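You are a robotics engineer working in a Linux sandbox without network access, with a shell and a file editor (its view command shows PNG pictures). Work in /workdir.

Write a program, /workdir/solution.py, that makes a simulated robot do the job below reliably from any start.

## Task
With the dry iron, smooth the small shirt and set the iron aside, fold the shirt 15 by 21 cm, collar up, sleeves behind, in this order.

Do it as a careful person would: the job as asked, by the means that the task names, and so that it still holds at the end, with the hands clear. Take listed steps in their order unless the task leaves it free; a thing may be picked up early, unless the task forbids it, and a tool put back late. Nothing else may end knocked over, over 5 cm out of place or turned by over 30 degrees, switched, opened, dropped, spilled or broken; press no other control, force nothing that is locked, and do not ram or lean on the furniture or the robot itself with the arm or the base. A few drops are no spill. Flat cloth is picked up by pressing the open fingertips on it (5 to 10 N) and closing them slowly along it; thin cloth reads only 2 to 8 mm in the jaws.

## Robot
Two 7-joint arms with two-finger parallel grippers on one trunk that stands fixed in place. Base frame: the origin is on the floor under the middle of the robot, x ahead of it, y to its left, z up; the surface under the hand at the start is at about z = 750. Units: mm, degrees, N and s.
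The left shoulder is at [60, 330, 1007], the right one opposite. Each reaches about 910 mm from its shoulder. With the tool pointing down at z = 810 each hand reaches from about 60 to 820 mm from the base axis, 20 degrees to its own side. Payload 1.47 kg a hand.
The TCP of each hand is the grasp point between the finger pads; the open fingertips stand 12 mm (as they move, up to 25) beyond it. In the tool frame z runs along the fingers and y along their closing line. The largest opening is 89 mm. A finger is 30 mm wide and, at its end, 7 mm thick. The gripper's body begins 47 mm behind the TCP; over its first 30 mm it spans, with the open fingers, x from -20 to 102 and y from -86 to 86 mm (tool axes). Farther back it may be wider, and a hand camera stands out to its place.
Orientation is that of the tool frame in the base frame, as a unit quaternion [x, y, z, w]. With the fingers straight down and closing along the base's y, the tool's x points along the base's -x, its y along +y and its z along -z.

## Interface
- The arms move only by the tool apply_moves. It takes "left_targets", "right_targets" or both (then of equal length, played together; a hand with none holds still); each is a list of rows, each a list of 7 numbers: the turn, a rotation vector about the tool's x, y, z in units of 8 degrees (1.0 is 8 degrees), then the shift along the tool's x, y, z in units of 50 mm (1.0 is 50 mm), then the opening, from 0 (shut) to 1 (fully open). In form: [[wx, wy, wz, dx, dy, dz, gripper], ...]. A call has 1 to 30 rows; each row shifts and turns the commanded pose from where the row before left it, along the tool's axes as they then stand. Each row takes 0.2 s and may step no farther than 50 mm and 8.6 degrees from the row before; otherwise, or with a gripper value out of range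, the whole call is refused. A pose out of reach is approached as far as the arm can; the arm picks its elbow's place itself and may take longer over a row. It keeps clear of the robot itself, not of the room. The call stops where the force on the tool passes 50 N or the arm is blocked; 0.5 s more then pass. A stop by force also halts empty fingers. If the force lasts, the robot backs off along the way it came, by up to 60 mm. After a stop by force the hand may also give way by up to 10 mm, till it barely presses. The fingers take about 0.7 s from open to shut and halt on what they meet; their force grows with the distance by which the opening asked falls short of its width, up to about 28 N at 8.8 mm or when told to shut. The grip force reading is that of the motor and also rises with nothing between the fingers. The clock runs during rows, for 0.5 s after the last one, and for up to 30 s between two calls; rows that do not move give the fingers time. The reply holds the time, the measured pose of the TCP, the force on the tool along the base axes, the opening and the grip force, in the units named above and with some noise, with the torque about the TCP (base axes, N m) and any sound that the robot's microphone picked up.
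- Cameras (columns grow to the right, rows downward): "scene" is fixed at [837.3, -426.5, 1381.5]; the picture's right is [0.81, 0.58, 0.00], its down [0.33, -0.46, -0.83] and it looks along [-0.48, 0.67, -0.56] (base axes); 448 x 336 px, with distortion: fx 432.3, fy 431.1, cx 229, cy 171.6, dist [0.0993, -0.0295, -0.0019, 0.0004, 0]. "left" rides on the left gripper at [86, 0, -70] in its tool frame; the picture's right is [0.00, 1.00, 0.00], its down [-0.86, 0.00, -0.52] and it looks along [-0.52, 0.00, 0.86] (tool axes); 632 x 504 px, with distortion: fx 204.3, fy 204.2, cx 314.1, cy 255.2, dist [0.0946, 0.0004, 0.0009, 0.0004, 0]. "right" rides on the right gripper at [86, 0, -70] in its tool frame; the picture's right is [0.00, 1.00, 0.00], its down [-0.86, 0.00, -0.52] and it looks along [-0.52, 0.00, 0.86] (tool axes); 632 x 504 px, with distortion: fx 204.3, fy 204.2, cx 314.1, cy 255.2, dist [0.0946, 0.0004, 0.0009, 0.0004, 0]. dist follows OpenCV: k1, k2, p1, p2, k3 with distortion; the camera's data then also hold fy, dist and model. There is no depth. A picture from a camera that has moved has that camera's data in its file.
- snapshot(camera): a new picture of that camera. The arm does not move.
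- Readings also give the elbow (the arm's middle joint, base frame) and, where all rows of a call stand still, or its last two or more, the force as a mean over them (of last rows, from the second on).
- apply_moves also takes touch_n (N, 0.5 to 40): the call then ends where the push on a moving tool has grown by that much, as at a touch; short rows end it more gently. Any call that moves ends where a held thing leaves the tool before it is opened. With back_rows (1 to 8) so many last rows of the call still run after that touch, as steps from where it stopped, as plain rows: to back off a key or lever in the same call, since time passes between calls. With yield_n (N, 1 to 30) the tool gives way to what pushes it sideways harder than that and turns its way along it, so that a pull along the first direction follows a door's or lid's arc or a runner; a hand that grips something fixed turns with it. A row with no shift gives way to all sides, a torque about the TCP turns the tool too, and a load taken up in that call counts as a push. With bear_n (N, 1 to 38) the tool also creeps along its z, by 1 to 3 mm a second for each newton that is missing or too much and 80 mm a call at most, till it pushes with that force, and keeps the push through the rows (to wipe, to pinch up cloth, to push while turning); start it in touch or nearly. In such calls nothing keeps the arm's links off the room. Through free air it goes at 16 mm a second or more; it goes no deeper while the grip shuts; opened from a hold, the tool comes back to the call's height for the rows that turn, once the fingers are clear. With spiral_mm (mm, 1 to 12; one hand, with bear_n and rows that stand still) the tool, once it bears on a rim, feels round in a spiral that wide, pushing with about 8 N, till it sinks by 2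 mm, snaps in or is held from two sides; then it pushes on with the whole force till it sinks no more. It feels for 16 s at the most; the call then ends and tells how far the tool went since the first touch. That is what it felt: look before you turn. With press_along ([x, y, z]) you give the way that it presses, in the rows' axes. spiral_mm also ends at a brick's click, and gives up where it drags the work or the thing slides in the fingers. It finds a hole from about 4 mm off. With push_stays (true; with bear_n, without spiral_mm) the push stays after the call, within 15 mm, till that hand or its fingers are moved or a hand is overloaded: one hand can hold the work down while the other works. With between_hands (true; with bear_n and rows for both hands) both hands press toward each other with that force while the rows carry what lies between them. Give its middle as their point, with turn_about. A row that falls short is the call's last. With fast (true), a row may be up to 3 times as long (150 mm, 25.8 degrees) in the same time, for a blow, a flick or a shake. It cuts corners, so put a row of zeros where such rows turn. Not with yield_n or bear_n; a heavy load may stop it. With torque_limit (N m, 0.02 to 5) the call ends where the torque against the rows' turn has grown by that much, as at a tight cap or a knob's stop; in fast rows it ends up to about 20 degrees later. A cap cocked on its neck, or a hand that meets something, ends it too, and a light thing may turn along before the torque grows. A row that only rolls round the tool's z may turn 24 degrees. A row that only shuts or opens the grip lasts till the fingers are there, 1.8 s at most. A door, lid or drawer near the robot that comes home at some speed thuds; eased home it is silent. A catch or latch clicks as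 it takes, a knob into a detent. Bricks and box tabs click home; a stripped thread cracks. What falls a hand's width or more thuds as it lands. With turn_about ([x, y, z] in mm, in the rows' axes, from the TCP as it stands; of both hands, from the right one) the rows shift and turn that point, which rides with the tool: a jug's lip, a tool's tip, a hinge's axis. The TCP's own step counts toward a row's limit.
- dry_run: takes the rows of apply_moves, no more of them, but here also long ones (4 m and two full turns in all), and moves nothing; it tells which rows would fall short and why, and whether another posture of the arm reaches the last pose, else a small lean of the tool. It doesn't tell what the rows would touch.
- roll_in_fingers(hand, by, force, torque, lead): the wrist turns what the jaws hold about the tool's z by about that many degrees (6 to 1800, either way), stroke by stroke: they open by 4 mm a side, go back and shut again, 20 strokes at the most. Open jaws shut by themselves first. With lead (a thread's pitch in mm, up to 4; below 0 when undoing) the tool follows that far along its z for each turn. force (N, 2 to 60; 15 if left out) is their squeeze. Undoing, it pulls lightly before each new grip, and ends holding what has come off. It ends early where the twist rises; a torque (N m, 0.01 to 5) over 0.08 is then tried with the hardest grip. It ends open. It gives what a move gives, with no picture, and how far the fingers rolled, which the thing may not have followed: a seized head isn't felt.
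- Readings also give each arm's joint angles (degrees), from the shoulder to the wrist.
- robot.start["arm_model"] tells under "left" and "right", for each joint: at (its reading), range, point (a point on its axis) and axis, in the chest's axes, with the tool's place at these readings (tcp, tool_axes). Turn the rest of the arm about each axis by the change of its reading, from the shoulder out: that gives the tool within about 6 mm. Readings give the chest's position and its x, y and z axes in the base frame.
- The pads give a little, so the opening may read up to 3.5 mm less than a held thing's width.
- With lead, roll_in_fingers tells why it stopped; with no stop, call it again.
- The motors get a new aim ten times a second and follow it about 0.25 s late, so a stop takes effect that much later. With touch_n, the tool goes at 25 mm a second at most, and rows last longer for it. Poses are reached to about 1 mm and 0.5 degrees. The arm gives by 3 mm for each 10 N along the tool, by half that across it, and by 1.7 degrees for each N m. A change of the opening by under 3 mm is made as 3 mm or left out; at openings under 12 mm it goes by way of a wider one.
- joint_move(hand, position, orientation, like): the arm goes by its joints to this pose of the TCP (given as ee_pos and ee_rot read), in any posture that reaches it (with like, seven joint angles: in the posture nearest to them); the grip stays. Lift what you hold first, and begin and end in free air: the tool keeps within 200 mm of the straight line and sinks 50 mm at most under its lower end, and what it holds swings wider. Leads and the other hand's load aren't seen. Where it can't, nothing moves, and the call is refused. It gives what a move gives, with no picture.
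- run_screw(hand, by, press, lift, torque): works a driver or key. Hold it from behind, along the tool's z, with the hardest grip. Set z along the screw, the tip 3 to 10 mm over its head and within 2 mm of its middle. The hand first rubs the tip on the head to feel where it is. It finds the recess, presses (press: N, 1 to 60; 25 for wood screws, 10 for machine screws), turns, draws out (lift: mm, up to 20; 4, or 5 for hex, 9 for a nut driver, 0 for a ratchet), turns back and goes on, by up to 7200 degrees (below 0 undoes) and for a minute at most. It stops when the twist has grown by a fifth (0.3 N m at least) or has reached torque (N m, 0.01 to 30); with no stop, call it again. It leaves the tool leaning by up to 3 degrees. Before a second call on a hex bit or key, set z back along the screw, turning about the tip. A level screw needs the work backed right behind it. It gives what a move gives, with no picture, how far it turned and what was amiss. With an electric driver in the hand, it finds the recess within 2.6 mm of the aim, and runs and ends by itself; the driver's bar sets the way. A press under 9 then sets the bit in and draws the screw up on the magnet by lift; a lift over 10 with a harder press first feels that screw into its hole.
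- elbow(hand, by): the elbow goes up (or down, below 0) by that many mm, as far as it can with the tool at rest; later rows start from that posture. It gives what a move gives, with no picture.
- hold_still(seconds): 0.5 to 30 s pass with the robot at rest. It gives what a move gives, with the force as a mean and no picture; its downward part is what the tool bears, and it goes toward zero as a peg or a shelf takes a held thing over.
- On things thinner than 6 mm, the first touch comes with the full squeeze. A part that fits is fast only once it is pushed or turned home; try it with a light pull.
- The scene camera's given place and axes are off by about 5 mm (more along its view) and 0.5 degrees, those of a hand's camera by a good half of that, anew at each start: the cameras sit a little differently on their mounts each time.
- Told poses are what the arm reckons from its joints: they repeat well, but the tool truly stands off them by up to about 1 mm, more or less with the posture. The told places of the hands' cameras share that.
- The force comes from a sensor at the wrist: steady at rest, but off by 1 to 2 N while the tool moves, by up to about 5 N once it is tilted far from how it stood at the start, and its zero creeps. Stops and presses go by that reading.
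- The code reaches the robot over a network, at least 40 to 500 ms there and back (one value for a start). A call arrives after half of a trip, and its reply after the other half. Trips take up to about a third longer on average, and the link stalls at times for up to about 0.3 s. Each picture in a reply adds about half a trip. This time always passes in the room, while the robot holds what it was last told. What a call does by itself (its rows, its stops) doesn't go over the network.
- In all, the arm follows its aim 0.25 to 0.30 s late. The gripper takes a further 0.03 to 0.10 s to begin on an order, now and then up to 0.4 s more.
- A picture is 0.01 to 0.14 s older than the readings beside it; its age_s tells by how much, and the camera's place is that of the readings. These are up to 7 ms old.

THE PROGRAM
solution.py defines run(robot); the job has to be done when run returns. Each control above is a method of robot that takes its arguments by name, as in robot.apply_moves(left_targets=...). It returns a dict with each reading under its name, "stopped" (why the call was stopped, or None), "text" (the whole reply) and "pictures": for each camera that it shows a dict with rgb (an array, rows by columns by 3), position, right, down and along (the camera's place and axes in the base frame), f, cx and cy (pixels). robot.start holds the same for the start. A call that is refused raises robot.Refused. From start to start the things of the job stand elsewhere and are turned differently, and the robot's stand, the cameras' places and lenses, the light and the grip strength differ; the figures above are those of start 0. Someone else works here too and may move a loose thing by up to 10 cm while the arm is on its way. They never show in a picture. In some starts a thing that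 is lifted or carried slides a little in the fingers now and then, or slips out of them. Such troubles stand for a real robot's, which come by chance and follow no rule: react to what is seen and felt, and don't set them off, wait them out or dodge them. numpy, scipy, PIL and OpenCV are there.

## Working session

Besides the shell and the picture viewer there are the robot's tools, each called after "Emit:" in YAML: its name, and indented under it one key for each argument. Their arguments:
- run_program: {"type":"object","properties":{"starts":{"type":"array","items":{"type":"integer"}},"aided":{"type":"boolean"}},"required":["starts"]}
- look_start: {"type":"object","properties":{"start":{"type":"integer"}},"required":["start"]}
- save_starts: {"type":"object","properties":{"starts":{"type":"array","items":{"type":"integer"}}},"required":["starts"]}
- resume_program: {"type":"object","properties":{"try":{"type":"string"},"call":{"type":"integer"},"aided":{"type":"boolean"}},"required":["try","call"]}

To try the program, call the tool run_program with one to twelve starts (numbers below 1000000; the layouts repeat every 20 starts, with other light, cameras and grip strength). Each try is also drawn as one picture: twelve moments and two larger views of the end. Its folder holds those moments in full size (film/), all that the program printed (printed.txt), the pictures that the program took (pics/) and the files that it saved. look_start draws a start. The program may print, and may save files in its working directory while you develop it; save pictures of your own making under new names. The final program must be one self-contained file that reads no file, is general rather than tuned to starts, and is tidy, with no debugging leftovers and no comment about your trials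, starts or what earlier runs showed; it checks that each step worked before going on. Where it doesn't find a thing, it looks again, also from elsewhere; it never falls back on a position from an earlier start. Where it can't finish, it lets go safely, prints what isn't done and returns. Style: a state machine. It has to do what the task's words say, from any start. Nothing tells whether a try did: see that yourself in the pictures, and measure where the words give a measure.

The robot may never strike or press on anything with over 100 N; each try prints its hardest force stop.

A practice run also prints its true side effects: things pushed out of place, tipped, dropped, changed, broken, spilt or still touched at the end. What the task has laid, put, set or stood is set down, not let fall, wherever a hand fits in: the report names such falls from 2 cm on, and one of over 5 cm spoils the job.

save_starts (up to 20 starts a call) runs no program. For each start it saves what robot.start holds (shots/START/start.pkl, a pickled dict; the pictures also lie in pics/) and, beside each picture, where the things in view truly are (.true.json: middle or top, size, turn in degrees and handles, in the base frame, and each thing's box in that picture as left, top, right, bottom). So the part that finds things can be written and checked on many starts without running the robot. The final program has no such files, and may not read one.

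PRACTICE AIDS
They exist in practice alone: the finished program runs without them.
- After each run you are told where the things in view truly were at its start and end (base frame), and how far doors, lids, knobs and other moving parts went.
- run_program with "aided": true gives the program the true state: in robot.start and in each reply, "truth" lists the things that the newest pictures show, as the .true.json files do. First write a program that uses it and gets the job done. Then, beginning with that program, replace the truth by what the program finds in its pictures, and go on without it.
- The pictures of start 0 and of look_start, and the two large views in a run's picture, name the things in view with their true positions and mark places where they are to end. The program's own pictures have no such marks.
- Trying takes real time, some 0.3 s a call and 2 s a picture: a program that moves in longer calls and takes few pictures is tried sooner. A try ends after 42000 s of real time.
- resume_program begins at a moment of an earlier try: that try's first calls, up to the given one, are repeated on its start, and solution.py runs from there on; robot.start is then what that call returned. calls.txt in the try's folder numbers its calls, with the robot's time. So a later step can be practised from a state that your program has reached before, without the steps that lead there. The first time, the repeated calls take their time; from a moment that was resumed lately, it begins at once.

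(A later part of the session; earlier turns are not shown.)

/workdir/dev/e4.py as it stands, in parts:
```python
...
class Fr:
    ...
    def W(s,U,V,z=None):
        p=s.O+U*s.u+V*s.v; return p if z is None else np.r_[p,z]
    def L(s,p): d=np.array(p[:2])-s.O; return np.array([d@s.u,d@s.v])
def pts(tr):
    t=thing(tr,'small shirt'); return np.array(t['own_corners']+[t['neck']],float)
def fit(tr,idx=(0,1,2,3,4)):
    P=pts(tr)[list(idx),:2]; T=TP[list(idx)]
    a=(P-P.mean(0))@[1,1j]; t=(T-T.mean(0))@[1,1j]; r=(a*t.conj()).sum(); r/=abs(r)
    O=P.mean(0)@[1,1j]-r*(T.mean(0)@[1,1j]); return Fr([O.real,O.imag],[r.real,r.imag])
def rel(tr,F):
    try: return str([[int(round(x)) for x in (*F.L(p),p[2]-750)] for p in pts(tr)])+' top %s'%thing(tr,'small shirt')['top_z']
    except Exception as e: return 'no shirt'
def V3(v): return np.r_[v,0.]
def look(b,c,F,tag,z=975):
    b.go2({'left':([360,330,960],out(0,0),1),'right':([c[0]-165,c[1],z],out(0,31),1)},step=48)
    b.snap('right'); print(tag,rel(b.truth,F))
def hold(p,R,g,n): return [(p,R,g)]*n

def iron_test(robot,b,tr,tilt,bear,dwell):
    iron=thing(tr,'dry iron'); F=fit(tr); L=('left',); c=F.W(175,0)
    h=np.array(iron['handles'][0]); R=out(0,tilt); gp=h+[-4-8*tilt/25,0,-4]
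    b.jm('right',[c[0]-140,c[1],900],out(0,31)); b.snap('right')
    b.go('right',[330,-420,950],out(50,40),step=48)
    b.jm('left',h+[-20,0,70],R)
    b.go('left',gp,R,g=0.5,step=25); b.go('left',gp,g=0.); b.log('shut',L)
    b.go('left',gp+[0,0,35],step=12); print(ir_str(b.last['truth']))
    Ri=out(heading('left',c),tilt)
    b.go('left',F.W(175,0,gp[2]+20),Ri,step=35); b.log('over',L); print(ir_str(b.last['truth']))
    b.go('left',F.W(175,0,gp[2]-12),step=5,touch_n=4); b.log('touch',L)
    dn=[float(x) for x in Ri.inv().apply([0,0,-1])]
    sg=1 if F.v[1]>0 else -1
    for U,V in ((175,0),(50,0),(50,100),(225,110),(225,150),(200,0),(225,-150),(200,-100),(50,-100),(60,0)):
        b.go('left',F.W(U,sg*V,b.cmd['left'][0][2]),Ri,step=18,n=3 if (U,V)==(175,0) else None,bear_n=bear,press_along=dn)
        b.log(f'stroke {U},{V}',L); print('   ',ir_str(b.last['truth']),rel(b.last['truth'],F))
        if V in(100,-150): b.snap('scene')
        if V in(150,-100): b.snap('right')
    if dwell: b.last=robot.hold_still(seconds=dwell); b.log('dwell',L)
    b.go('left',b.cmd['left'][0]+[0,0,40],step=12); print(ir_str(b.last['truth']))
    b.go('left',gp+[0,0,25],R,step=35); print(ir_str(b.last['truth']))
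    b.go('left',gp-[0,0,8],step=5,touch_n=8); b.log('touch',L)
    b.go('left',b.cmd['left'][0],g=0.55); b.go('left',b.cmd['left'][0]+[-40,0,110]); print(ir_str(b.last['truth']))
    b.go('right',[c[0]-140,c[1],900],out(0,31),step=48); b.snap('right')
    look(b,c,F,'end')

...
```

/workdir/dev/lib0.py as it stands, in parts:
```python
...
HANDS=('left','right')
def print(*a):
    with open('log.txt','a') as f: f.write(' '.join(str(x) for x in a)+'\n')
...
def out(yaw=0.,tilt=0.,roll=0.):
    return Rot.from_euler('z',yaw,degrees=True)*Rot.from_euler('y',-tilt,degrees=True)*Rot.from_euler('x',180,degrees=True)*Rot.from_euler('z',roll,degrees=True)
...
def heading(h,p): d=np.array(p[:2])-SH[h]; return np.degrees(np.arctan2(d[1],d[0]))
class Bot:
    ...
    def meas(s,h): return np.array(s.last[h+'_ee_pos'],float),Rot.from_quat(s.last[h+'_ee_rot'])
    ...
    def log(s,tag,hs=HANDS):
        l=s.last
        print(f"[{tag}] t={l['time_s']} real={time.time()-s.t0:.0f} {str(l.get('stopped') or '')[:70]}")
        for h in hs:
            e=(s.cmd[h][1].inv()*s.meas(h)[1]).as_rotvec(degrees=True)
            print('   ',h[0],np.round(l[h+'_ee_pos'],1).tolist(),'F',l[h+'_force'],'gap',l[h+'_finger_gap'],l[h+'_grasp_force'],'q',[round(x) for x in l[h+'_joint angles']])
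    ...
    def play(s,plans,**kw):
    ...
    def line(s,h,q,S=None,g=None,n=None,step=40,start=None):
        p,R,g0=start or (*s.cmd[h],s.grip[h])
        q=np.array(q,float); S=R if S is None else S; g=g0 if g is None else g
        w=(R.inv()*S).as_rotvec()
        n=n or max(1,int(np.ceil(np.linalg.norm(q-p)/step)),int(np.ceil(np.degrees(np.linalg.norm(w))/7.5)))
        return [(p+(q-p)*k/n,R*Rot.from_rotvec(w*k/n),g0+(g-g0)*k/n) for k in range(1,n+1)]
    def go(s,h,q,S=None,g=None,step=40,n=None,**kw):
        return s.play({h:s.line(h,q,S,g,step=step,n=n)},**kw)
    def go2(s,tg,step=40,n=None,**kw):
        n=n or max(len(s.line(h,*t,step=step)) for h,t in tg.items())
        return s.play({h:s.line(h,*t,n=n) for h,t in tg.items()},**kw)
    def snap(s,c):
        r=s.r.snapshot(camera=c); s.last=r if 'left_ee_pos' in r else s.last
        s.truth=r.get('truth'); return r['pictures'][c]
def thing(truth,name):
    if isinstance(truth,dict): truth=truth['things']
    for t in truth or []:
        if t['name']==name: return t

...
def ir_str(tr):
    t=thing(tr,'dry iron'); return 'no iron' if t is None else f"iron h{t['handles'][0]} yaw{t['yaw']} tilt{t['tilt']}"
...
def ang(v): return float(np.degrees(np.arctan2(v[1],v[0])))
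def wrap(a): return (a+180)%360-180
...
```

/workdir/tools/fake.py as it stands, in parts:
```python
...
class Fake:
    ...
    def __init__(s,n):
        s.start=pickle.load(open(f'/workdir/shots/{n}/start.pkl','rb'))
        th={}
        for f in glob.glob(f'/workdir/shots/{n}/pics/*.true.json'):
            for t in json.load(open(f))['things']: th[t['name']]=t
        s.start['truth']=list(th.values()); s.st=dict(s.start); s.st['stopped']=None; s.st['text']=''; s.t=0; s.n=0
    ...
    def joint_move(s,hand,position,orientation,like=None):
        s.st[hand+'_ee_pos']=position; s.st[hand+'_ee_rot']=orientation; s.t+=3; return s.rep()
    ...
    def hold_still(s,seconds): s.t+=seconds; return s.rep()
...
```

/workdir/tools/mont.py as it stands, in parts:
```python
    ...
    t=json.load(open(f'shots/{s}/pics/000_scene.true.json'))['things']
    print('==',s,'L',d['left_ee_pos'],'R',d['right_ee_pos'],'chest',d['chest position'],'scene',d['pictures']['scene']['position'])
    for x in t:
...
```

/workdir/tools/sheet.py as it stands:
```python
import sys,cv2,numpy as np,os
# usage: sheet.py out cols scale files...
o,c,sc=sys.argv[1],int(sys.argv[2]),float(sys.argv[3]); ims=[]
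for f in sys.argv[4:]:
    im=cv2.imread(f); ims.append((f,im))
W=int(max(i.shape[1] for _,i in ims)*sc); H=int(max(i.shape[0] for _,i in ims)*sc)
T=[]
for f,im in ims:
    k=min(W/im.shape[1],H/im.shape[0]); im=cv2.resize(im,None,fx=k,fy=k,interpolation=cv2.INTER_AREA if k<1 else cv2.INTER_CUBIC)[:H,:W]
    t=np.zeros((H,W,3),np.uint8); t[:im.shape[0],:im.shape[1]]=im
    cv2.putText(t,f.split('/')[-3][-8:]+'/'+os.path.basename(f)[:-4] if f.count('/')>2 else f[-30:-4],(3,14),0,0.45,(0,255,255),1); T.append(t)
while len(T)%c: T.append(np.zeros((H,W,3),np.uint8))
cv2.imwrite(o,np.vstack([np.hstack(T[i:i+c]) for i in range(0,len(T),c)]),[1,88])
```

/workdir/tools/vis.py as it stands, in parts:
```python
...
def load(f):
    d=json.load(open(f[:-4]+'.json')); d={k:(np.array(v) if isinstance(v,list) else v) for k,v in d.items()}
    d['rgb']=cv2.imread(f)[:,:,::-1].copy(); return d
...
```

View /workdir/out/z.jpg

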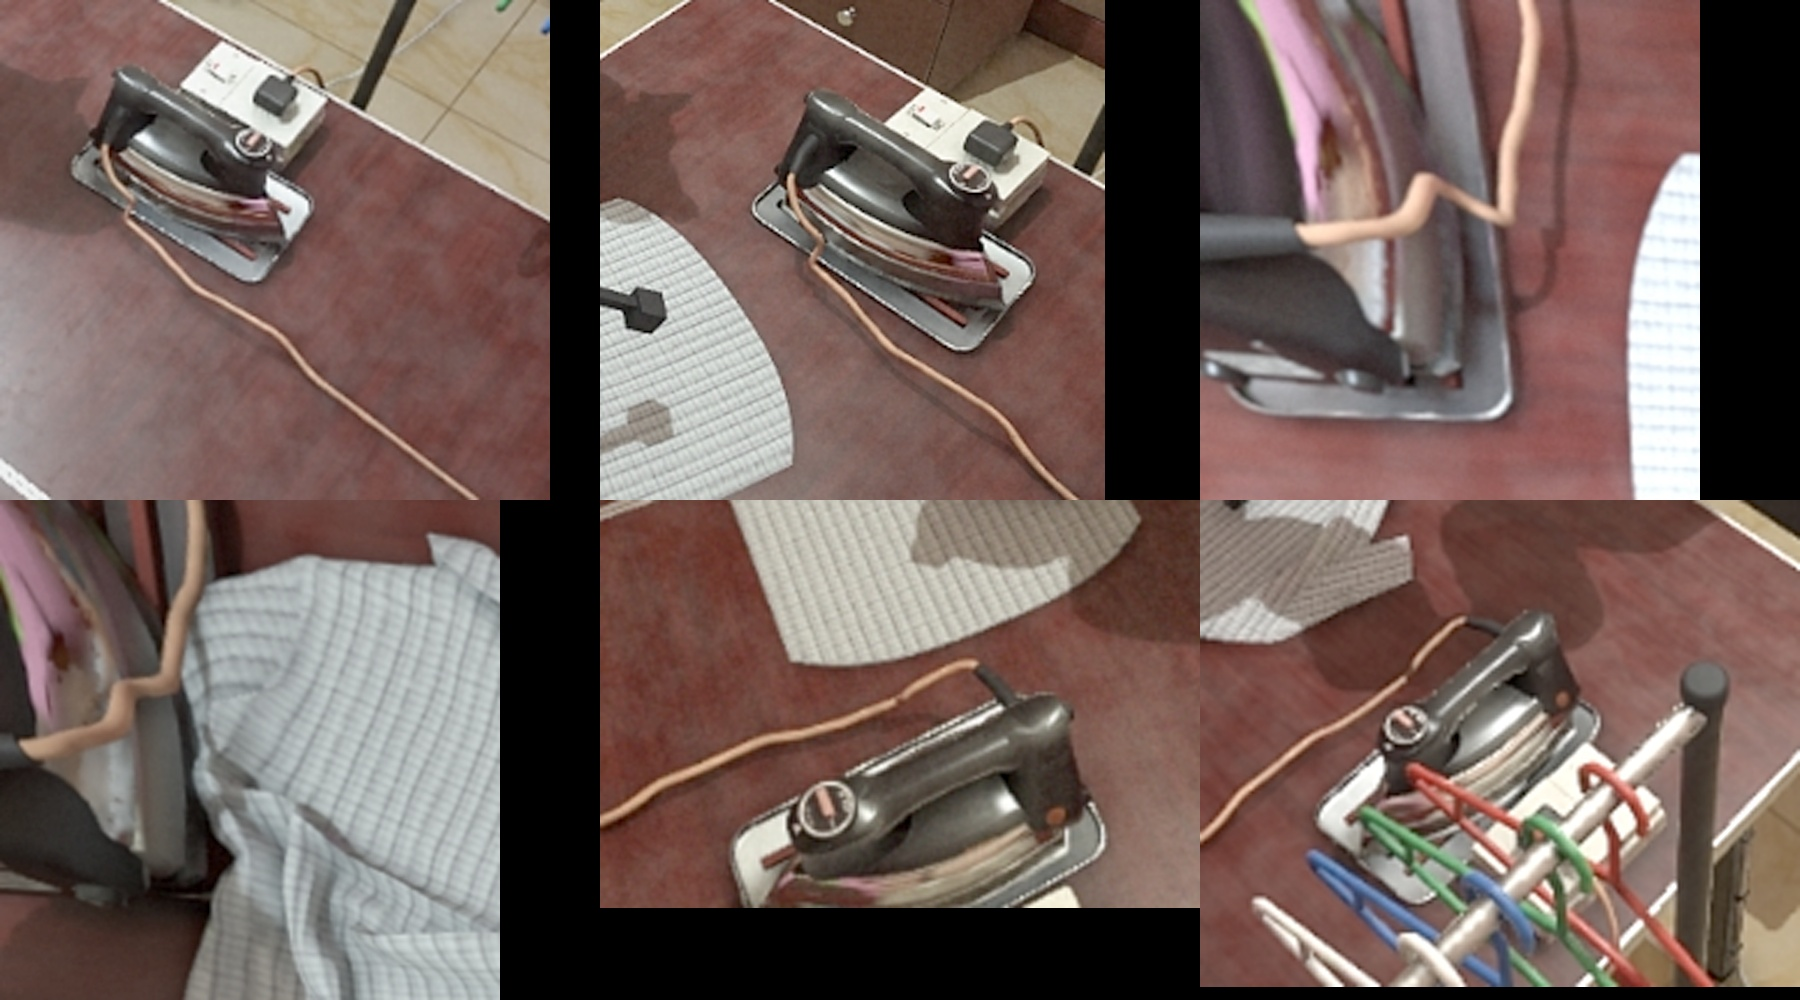

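```bash
cd /workdir && for s in 59 79 99; do echo == $s; grep -E "^\[(pinch|arc)|^   \[\[|after" runs/007_start$s/log.txt | cut -c1-130; done; grep -A2 "pinch" runs/007_start{79,99,119}/log.txt | grep gap | cut -c1-110
```

```text
== 59
[pinch] t=18.4 real=239 
   [[-2, -140, 1], [5, 135, 2], [346, 139, 2], [346, -121, 2], [379, 9, 6]] top 778.0
[arc] t=22.1 real=452 
   [[0, -143, 1], [4, 29, 10], [343, 14, 13], [346, -120, 3], [378, 12, 6]] top 778.0
after side 1 [[1, -172, 1], [2, -20, 16], [340, -1, 15], [347, -142, 2], [374, -9, 6]] top 778.0
[pinch] t=43.5 real=947 
   [[2, -132, 1], [4, -12, 16], [343, 3, 15], [346, -138, 2], [378, -8, 6]] top 778.0
[arc] t=48.6 real=1232 
   [[1, -29, 8], [4, -11, 15], [344, 2, 13], [344, -16, 15], [377, -9, 6]] top 779.0
after side -1 [[4, 16, 18], [6, 24, 16], [343, 32, 12], [340, 1, 16], [375, 19, 6]] top 781.0
[pinch] t=66.0 real=1579 
[arc] t=72.1 real=1960 
after half [[5, -5, 14], [8, 8, 13], [8, 9, 16], [12, -24, 26], [76, 31, 63]] top 826.0
== 79
[pinch] t=18.2 real=327 
   [[-4, -144, 1], [5, 149, 6], [337, 137, 4], [343, -125, 3], [375, 7, 6]] top 776.0
[arc] t=21.6 real=580 
   [[-4, -143, 1], [15, 54, 12], [334, -12, 18], [344, -126, 3], [375, 5, 6]] top 780.0
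after side 1 [[3, -156, 1], [11, 39, 11], [336, -8, 16], [347, -124, 1], [377, 8, 6]] top 780.0
[pinch] t=42.6 real=1223 
   [[14, -155, 1], [9, 36, 11], [331, -23, 16], [333, -138, 3], [371, -9, 6]] top 779.0
[arc] t=45.8 real=1395 
   [[21, -62, 12], [19, 41, 12], [333, -44, 14], [326, -14, 19], [373, -31, 6]] top 783.0
after side -1 [[2, -39, 18], [19, 69, 12], [329, -27, 12], [322, 0, 17], [369, -18, 6]] top 788.0
[pinch] t=63.7 real=1886 
[arc] t=69.0 real=2240 
after half [[20, -20, 4], [31, 85, 12], [15, -7, 15], [7, 21, 9], [-20, -3, 10]] top 796.0
== 99
[pinch] t=13.3 real=179 
   [[1, -150, 1], [4, 158, 2], [348, 131, 2], [347, -129, 3], [380, 1, 6]] top 779.0
[arc] t=16.6 real=241 
   [[1, -150, 1], [3, 157, 1], [349, 132, 1], [347, -129, 2], [380, 1, 6]] top 778.0
[pinch] t=26.3 real=457 
   [[-8, -157, 1], [21, 116, 2], [360, 96, 2], [339, -165, 3], [382, -37, 6]] top 777.0
[arc] t=29.4 real=610 
   [[-8, -159, 1], [20, 42, 8], [349, 96, 4], [339, -165, 3], [381, -36, 6]] top 776.0
after side 1 [[-1, -176, 1], [22, 10, 15], [346, 96, 2], [343, -164, 2], [380, -34, 6]] top 777.0
[pinch] t=40.9 real=900 
   [[1, -155, 1], [19, 34, 15], [339, 129, 2], [346, -131, 1], [379, -1, 6]] top 778.0
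[arc] t=44.0 real=962 
   [[1, -155, 1], [19, 34, 15], [339, 129, 2], [347, -131, 1], [379, -1, 6]] top 778.0
[pinch] t=52.1 real=1144 
   [[15, -125, 0], [18, 40, 15], [335, 150, 2], [353, -109, 1], [380, 23, 6]] top 777.0
[arc] t=55.2 real=1380 
   [[12, -52, 8], [17, 40, 15], [335, 150, 3], [344, -108, 4], [380, 22, 6]] top 777.0
after side -1 [[11, -41, 10], [21, 53, 15], [337, 150, 1], [343, -108, 3], [380, 22, 6]] top 777.0
[pinch] t=69.2 real=1624 
[arc] t=74.7 real=1964 
after half [[12, -65, 10], [21, 34, 6], [88, 18, 43], [81, -31, 38], [5, -1, 11]] top 793.0
runs/007_start79/log.txt-    r [345.5, 108.3, 776.6] F [0.3, 0.1, 6.8] gap 0.7 28.7 q [16, 35, 44, 114, -35, 4
runs/007_start79/log.txt-    l [544.2, 172.3, 777.0] F [-0.5, 0.1, 8.3] gap 2.8 27.9 q [-22, 32, 42, 118, -32,
runs/007_start79/log.txt-    l [365.7, -173.5, 777.1] F [0.4, -0.3, 7.0] gap 7.6 7.0 q [34, 41, 30, 98, -26, 4
runs/007_start79/log.txt-    r [573.4, -202.0, 776.6] F [-0.8, 0.1, 6.8] gap 2.3 27.8 q [-37, 46, 58, 111, -49
runs/007_start79/log.txt-    r [642.9, -21.4, 781.6] F [0.2, -0.4, 6.8] gap 4.4 28.3 q [-133, -54, 151, 74, 27
runs/007_start99/log.txt-    l [546.8, 159.0, 777.7] F [-0.2, 0.8, 7.2] gap 0.8 0.7 q [15, 25, 5, 118, -4, 36,
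runs/007_start99/log.txt-    l [336.9, 82.2, 777.3] F [0.7, 0.8, 7.7] gap 3.4 27.1 q [33, 4, 9, 149, 0, 27, 46
runs/007_start99/log.txt-    r [570.8, -219.3, 777.2] F [-0.3, -1.4, 6.7] gap 0.4 0.4 q [-115, -45, 121, 113, 
runs/007_start99/log.txt-    r [355.7, -169.4, 776.8] F [-0.8, -1.1, 7.2] gap 4.2 28.4 q [-56, -22, 92, 154, 4
runs/007_start99/log.txt-    r [671.8, -17.6, 778.1] F [0.8, 0.2, 5.5] gap 3.0 28.2 q [-134, -62, 146, 61, 32,
runs/007_start119/log.txt-    r [339.0, 94.6, 776.8] F [0.5, 1.3, 6.5] gap 2.9 7.4 q [-68, -43, 121, 117, 50, 
runs/007_start119/log.txt-    l [568.5, 152.7, 776.1] F [-1.2, 0.6, 6.7] gap 0.0 22.4 q [-21, 38, 44, 110, -37
runs/007_start119/log.txt-    l [361.0, -175.7, 776.6] F [0.6, -0.9, 5.4] gap 2.0 4.4 q [-76, -55, 123, 96, 52
runs/007_start119/log.txt-    r [598.3, -172.7, 776.7] F [-0.1, -0.7, 6.6] gap 1.2 0.5 q [-125, -42, 136, 104,
runs/007_start119/log.txt-    r [646.4, 4.8, 778.2] F [0.6, 0.2, 5.3] gap 3.2 8.3 q [-133, -58, 151, 67, 28, 6
```

```bash
cd /workdir && P=runs/007_start; python tools/sheet.py out/s.jpg 4 0.72 ${P}79/pics/{037_right,041_right,043_scene,045_scene}.png ${P}19/pics/{037_right,040_right,043_scene,045_scene}.png  ${P}19/pics/025_left.png ${P}99/pics/{008_left,011_left,013_scene}.png
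```

```text
(no output)
```

View /workdir/out/s.jpg

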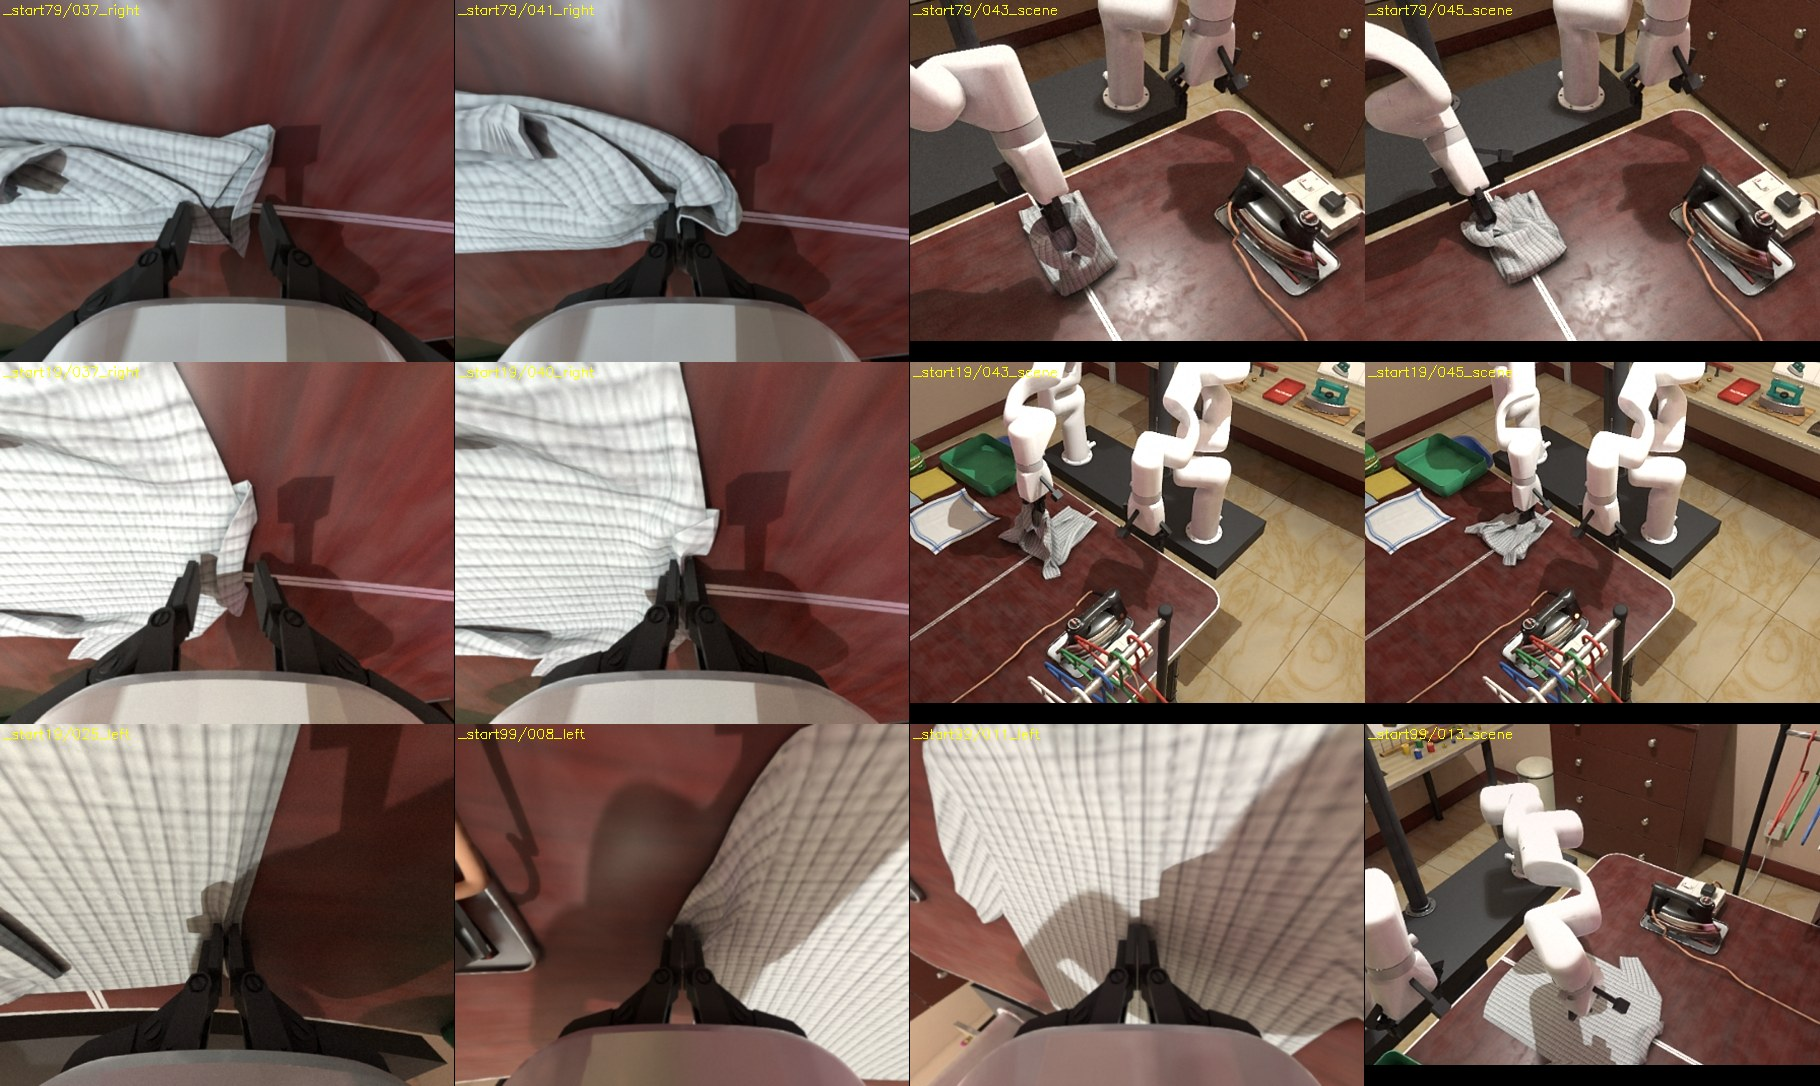

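```bash
cd /workdir && python - <<'EOF'
s=open('dev/e4.py').read()
head=s[:s.index('def iron_test')]
open('dev/lib1.py','w').write(head+'''
def jm(b,h,p,R,j7=None):
    a=heading(h,p); sg=-1 if h=='left' else 1
    x=R.apply([1,0,0]); y=wrap(ang(x)-a)
    like=[sg*a-20,35,30,100,-25,55,float(np.clip(-sg*y+12,-172,172)) if j7 is None else j7]
    b.last=b.r.joint_move(hand=h,position=[float(v) for v in p],orientation=[float(v) for v in R.as_quat()],like=like); b.cmd[h]=b.meas(h)
def short(b,h='left'):
    l=b.last; return f"t{l['time_s']} {np.round(l[h+'_ee_pos']).astype(int).tolist()} F{l[h+'_force']} T{l[h+'_wrist_torque']} gap{l[h+'_finger_gap']} j7={l[h+'_joint angles'][6]:.0f} {ir_str(l['truth'])}"
def run(robot):
    try: main(robot)
    except Exception:
        import traceback; print(traceback.format_exc())
KEY={19:[261.9,675.9,1085.4],39:[396.2,358.1,1057.4],59:[429.7,334.7,1062.7],79:[494.1,412.1,1048.2],99:[373.1,370.7,1093.2],119:[261.7,676.0,1019.7],7:[404.8,361.2,1035.9],27:[469.7,398.4,1064.0],47:[501.4,374.0,1017.7]}
''')
import pickle
K={n:pickle.load(open(f'shots/{n}/start.pkl','rb')) for n in list(range(20))+[27,39,47,59,79,99,119]}
K={n:d['left_ee_pos']+d['right_ee_pos'] for n,d in K.items()}
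t=open('dev/lib1.py').read(); t=t[:t.index('KEY=')]+'KEY='+repr(K)+'''
def which(robot):
    p=np.r_[robot.start['left_ee_pos'],robot.start['right_ee_pos']]
    return min(KEY,key=lambda k:np.linalg.norm(p-KEY[k]))
'''
open('dev/lib1.py','w').write(t)
EOF
cat > dev/e5.py <<'EOF'

def take(robot,b,tr,rev):
    h=np.array(thing(tr,'dry iron')['handles'][0]); y0=-180 if rev else 0; R=out(y0); gp=h+[-4,0,-4]
    jm(b,'right',[330,-420,950],out(50,40))
    jm(b,'left',h+[-4,0,70],R,-170 if rev else 0); b.log('above',('left',))
    b.go('left',gp,R,g=0.5,step=25); b.go('left',gp,g=0.); b.log('shut',('left',))
    b.go('left',gp+[0,0,32],step=12); print('lift',short(b)); return gp,y0
def put(b,gp,y0):
    b.go('left',gp+[0,0,32],out(y0),step=25); print('back',short(b))
    b.go('left',gp-[0,0,8],step=5,touch_n=8); print('down',short(b))
    b.go('left',b.cmd['left'][0],g=0.55); b.go('left',b.cmd['left'][0]+[-20,0,110]); print(short(b))
def pull_test(robot,b,tr,quasi):
    gp,y0=take(robot,b,tr,False); p=gp+[0,0,32]
    if quasi:
        for k in range(1,16): b.go('left',p-[20*k,0,0],n=2); print(short(b))
        b.snap('scene')
        for k in range(12,-1,-3): b.go('left',p-[20*k,0,0],step=15); print(short(b))
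    else:
        for step in (10,30):
            for k in (1,2,3): b.go('left',p-[90*k,0,0],step=step); print(step,short(b))
            b.go('left',p,step=25); print('home',short(b))
    put(b,gp,y0)
def iron_test(robot,b,tr,head,bear,step,rev=True,tilt=0,dwell=0):
    F=fit(tr); c=F.W(175,0); gp,y0=take(robot,b,tr,rev); z=gp[2]+32
    def carry(f): return (np.r_[gp[:2]+(c-gp[:2])*f,z],out(y0+head*min(1,f*1.25)),0)
    for f0 in (0,.25,.5,.75):
        b.play({'left':[carry(f0+.25*k/6) for k in range(1,7)]}); print('carry',short(b))
    b.snap('scene'); Ri=out(y0+head)
    b.go('left',np.r_[c,gp[2]+2],step=12); b.go('left',np.r_[c,gp[2]-12],step=5,touch_n=3); print('touch',short(b))
    sg=1 if F.v[1]>0 else -1
    path=[(175,0,0),(60,0,0),(60,90,0),(220,90,0),(220,140,0),(200,0,0),(200,-110,0),(50,-100,0),(60,0,0),(175,0,0)]
    if tilt: path=[(175,0,0),(175,0,tilt),(60,0,tilt),(60,-80,tilt),(200,-110,tilt),(200,100,tilt),(60,100,tilt),(175,0,tilt),(175,0,0)]
    for i,(U,V,t) in enumerate(path):
        dn=[float(x) for x in b.cmd['left'][1].inv().apply([0,0,-1])]
        b.go('left',F.W(U,sg*V,b.cmd['left'][0][2]),out(y0+head,t),step=step,n=3 if i==0 else None,bear_n=bear,press_along=dn)
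        print(U,V,short(b)); print('      ',rel(b.last['truth'],F))
        if i in(2,7): b.snap('scene')
        if i in(4,6): b.snap('right')
    if dwell: b.last=robot.hold_still(seconds=dwell)
    b.go('left',np.r_[b.cmd['left'][0][:2],z],step=12); print('up',short(b))
    b.go('left',*carry(1)); b.play({'left':[carry(1-k/24) for k in range(1,25)]})
    put(b,gp,y0)
    b.go('right',[c[0]-140,c[1],900],out(0,31),step=48); b.snap('right')
    look(b,c,F,'end')

def turn(robot,b,F,target,shift):
    c=F.W(175,0); da=wrap(target-ang(F.u)); g=0.4; z=776.5
    bias=0
    def at(h,f):
        cc=c+np.array([0,25.])*min(1,3*f)+np.array([0,shift-25.])*f**3; t=da*(f-0.5)
        e=np.radians(90+t); r=120*(1 if h=='left' else -1)
        back=-45*np.array([np.sin(e),-np.cos(e)])
        return cc+r*np.array([np.cos(e),np.sin(e)])+back,out(t,0)
    for h in HANDS: jm(b,h,np.r_[at(h,0)[0]+[-20,40 if h=='left' else -40],860],at(h,0)[1])
    b.go2({h:(np.r_[at(h,0)[0],z+20],at(h,0)[1],g) for h in HANDS},step=30)
    b.go2({h:(np.r_[at(h,0)[0],z+2],None,g) for h in HANDS},step=10)
    b.play({h:[(np.r_[at(h,f)[0],z],at(h,f)[1],g) for f in np.r_[0,0,np.linspace(0,1,17)]] for h in HANDS},bear_n=3)
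    b.log('turned')
    b.go2({h:(b.cmd[h][0]+[0,0,80],None,g) for h in HANDS})
    look(b,c+[0,25],F,'after turn'); F=fit(b.truth); print(' frame',F.W(175,0).round(),round(ang(F.u)),rel(b.truth,F)); return F

def side(robot,b,F,s,st,drag=0):
    o=s*F.v; op=st['op']; g=op/89
    G={'hem':(st['hem'][0],st['hem'][1]),'sleeve':st['sleeve']}
    k=sorted(G,key=lambda k:F.W(G[k][0],0)[1]); who={'right':k[0],'left':k[1]}
    a=ang(F.u if F.u[1]>0 else -F.u); R={'left':out(a),'right':out(a-180)}
    hs=HANDS; Vin={h:G[who[h]][1] for h in hs}; P={h:F.W(G[who[h]][0],s*(Vin[h]+op/2)) for h in hs}
    b.go('right',[b.cmd['right'][0][0],-280,950],step=48)
    for h in hs: jm(b,h,np.r_[P[h]+[-15,30 if h=='left' else -30],850],R[h])
    b.go2({h:(np.r_[P[h],795],R[h],g) for h in hs},step=30)
    b.go2({h:(np.r_[P[h],779],R[h],g) for h in hs},step=10); b.log('low',hs)
    sh=V3(o)*(-op/2)*st['asym']; ks=[k for k in np.arange(op-7,10,-7)]+[0]
    b.play({h:hold(np.r_[P[h],776],R[h],g,2)+[(np.r_[P[h],776]+sh*min(1,1-k/op+st['lead']),R[h],k/89) for k in ks]+[(np.r_[P[h],776]+sh*1.02,R[h],0)] for h in hs},bear_n=7)
    b.log('pinch',hs); print('  ',rel(b.last['truth'],F)); b.snap('left'); b.snap('right')
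    T0={h:b.cmd[h][0]-[0,0,24] for h in hs}
    axis=np.cross([0,0,1],-V3(o))
    def at(h,th,extra=0,dz=0,g=0):
        d=Vin[h]-75; f=th/np.pi
        p=F.W(F.L(T0[h])[0],s*(75+d*np.cos(th)+st['short']*f-extra),755+0.85*d*np.sin(th)+st['h']*f+dz)+V3(o)*drag
        S=Rot.from_rotvec(axis*np.radians(st['lean'])*f)*R[h]
        return (p-S.apply([0,0,24]),S,g)
    F2=Fr(F.O+o*drag,F.u)
    if drag:
        b.play({h:b.line(h,at(h,0,dz=5)[0],n=int(drag/22)+1) for h in hs}); print('drag',rel(b.last['truth'],F2))
    b.play({h:[at(h,t) for t in np.radians(np.linspace(0,180,13)[1:])] for h in hs}); b.log('arc',hs)
    b.snap('scene'); print('  ',rel(b.truth,F2))
    sw=st['sweep']
    b.play({h:[at(h,np.pi,1,0,.3),at(h,np.pi,2,1,.3),at(h,np.pi,2+sw*.5,10,.3),at(h,np.pi,2+sw,30,.3),at(h,np.pi,2+sw,60,.3),at(h,np.pi,2+sw,100,.3)] for h in hs})
    look(b,F2.W(175,0),F2,f'after side {s}',z=940); return F2

def half(robot,b,F,st):
    neck=pts(b.truth)[4]; Un,Vn=F.L(neck); F=Fr(F.O+F.u*(Un-380)+F.v*Vn,F.u)
    h='left' if F.u[1]<0 else 'right'; other='right' if h=='left' else 'left'
    a=ang(F.v if F.v[0]>0 else -F.v); R=out(a)
    op=st['hop']; g=op/89; U0=st['hU']; P=F.W(U0+op/2,0)
    b.go(other,[300,480 if other=='left' else -480,950],out(0,0),step=48)
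    jm(b,h,np.r_[P,850],R); b.go(h,np.r_[P,810],R,g,step=30); b.snap(h)
    sh=-V3(F.u)*op/2*st.get('hasym',1); ks=[k for k in np.arange(op-8,10,-8)]+[0]
    if 'hz' in st: b.go(h,np.r_[P,st['hz']],step=10); kw={}
    else: b.go(h,np.r_[P,785],step=10); b.go(h,np.r_[P,768],step=5,touch_n=4); kw=dict(bear_n=6)
    p=b.cmd[h][0]
    b.play({h:hold(p,R,g,1)+[(p+sh*(1-k/op),R,k/89) for k in ks]+[(p+sh*1.02,R,0)]},**kw); b.log('pinch',(h,)); b.snap(h)
    U1=F.L(b.cmd[h][0])[0]
    axis=np.cross([0,0,1],-V3(F.u)); d=U1-170
    def at(th,extra=0,dz=0,g=0):
        f=th/np.pi; p=F.W(170+d*np.cos(th)+14*f-extra,0,759+0.85*d*np.sin(th)+18*f+dz)
        S=Rot.from_rotvec(axis*np.radians(st['hlean'])*f)*R
        return (p-S.apply([0,0,24]),S,g)
    T=np.radians(np.linspace(0,180,19)[1:])
    b.play({h:[at(t) for t in T]}); b.log('arc',(h,)); b.snap('scene'); print('  ',rel(b.truth,F))
    b.play({h:[at(np.pi,1,0,.4),at(np.pi,2,1,.4),at(np.pi,15,8,.4),at(np.pi,30,25,.4),at(np.pi,40,55,.4),at(np.pi,45,95,.4)]})
    look(b,F.W(70,0),F,'after half',z=900); b.snap('scene')

STY={
 7:dict(op=40,hem=(22,129),sleeve=(233,188),asym=1,lead=.25,lean=20,sweep=10,h=10,short=6,hop=50,hU=342,hlean=30),
 27:dict(op=46,hem=(22,122),sleeve=(236,182),asym=1,lead=.25,lean=0,sweep=15,h=10,short=6,hop=46,hU=348,hlean=45,hz=783,hasym=0),
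 47:dict(op=50,hem=(25,116),sleeve=(250,168),asym=1,lead=0,lean=30,sweep=10,h=10,short=6,hop=70,hU=325,hlean=45),
 5:dict(op=40,hem=(22,129),sleeve=(245,178),asym=1,lead=.25,lean=10,sweep=0,h=10,short=6,hop=50,hU=342,hlean=0),
}
def main(robot):
    b=Bot(robot); tr=robot.start['truth']; k=which(robot); F=fit(tr); print(k)
    if k==0: return pull_test(robot,b,tr,True)
    if k==19: return iron_test(robot,b,tr,138,3,15)
    if k==39: return iron_test(robot,b,tr,138,9,15,dwell=30)
    if k==59: return iron_test(robot,b,tr,138,15,15)
    if k==79: return iron_test(robot,b,tr,170,6,28)
    if k==99: return iron_test(robot,b,tr,90,6,15,rev=False)
    if k==119: return iron_test(robot,b,tr,25,6,12,rev=False)
    if k==14: return iron_test(robot,b,tr,140,6,15,tilt=28)
    st=STY[k]; print(st)
    F=turn(robot,b,F,-90,55 if k==5 else 25); s=-1 if F.v[0]>0 else 1
    F=side(robot,b,F,s,st,drag=155 if k==5 else 135)
    s=-s; F=fit(b.truth,(1,2,4) if s>0 else (0,3,4)); print(' frame',F.W(175,0).round(),round(ang(F.u)),rel(b.truth,F))
    F=side(robot,b,F,s,st)
    half(robot,b,F,st)
EOF
cat dev/lib0.py dev/lib1.py dev/e5.py > solution.py && python tools/fake.py 0 19 39 59 79 99 119 14 7 27 47 5
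```

```text
0 calls 30 t 44 ok
19 calls 37 t 73 ok
39 calls 38 t 104 ok
59 calls 37 t 73 ok
79 calls 5 t 11 25*k/6) for k in range(1,7)]}); print('carry',short(b))
    ~~~~~~^^^^^^^^^^^^^^^^^^^^^^^^^^^^^^^^^^^^^^^^^^^^^^^^^^
  File "/workdir/solution.py", line 44, in play
    s.last=s.r.apply_moves(**a,**kw)
           ~~~~~~~~~~~~~~~^^^^^^^^^^
  File "/workdir/tools/fake.py", line 21, in apply_moves
    assert np.linalg.norm(r[:3])*8<=8.6,('turn',r); assert np.linalg.norm(r[3:6])<=1,('shift',r); assert 0<=r[6]<=1
           ^^^^^^^^^^^^^^^^^^^^^^^^^^^^
AssertionError: ('turn', [0.0, 1.3554033584313125e-16, -1.106770833333331, 0.07539914295068914, -0.3102512386092701, -3.799481862943444e-17, 0.0])


99 calls 37 t 69 ok
119 calls 37 t 73 ok
14 calls 36 t 71 ok
7 calls 49 t 106 ok
27 calls 48 t 105 ok
47 calls 49 t 107 ok
5 calls 49 t 104 ok
```

```bash
cd /workdir && sed -i 's/iron_test(robot,b,tr,170,6,28)/iron_test(robot,b,tr,160,6,28)/' dev/e5.py && cat dev/lib0.py dev/lib1.py dev/e5.py > solution.py && python tools/fake.py 79
```

```text
79 calls 37 t 67 ok
```

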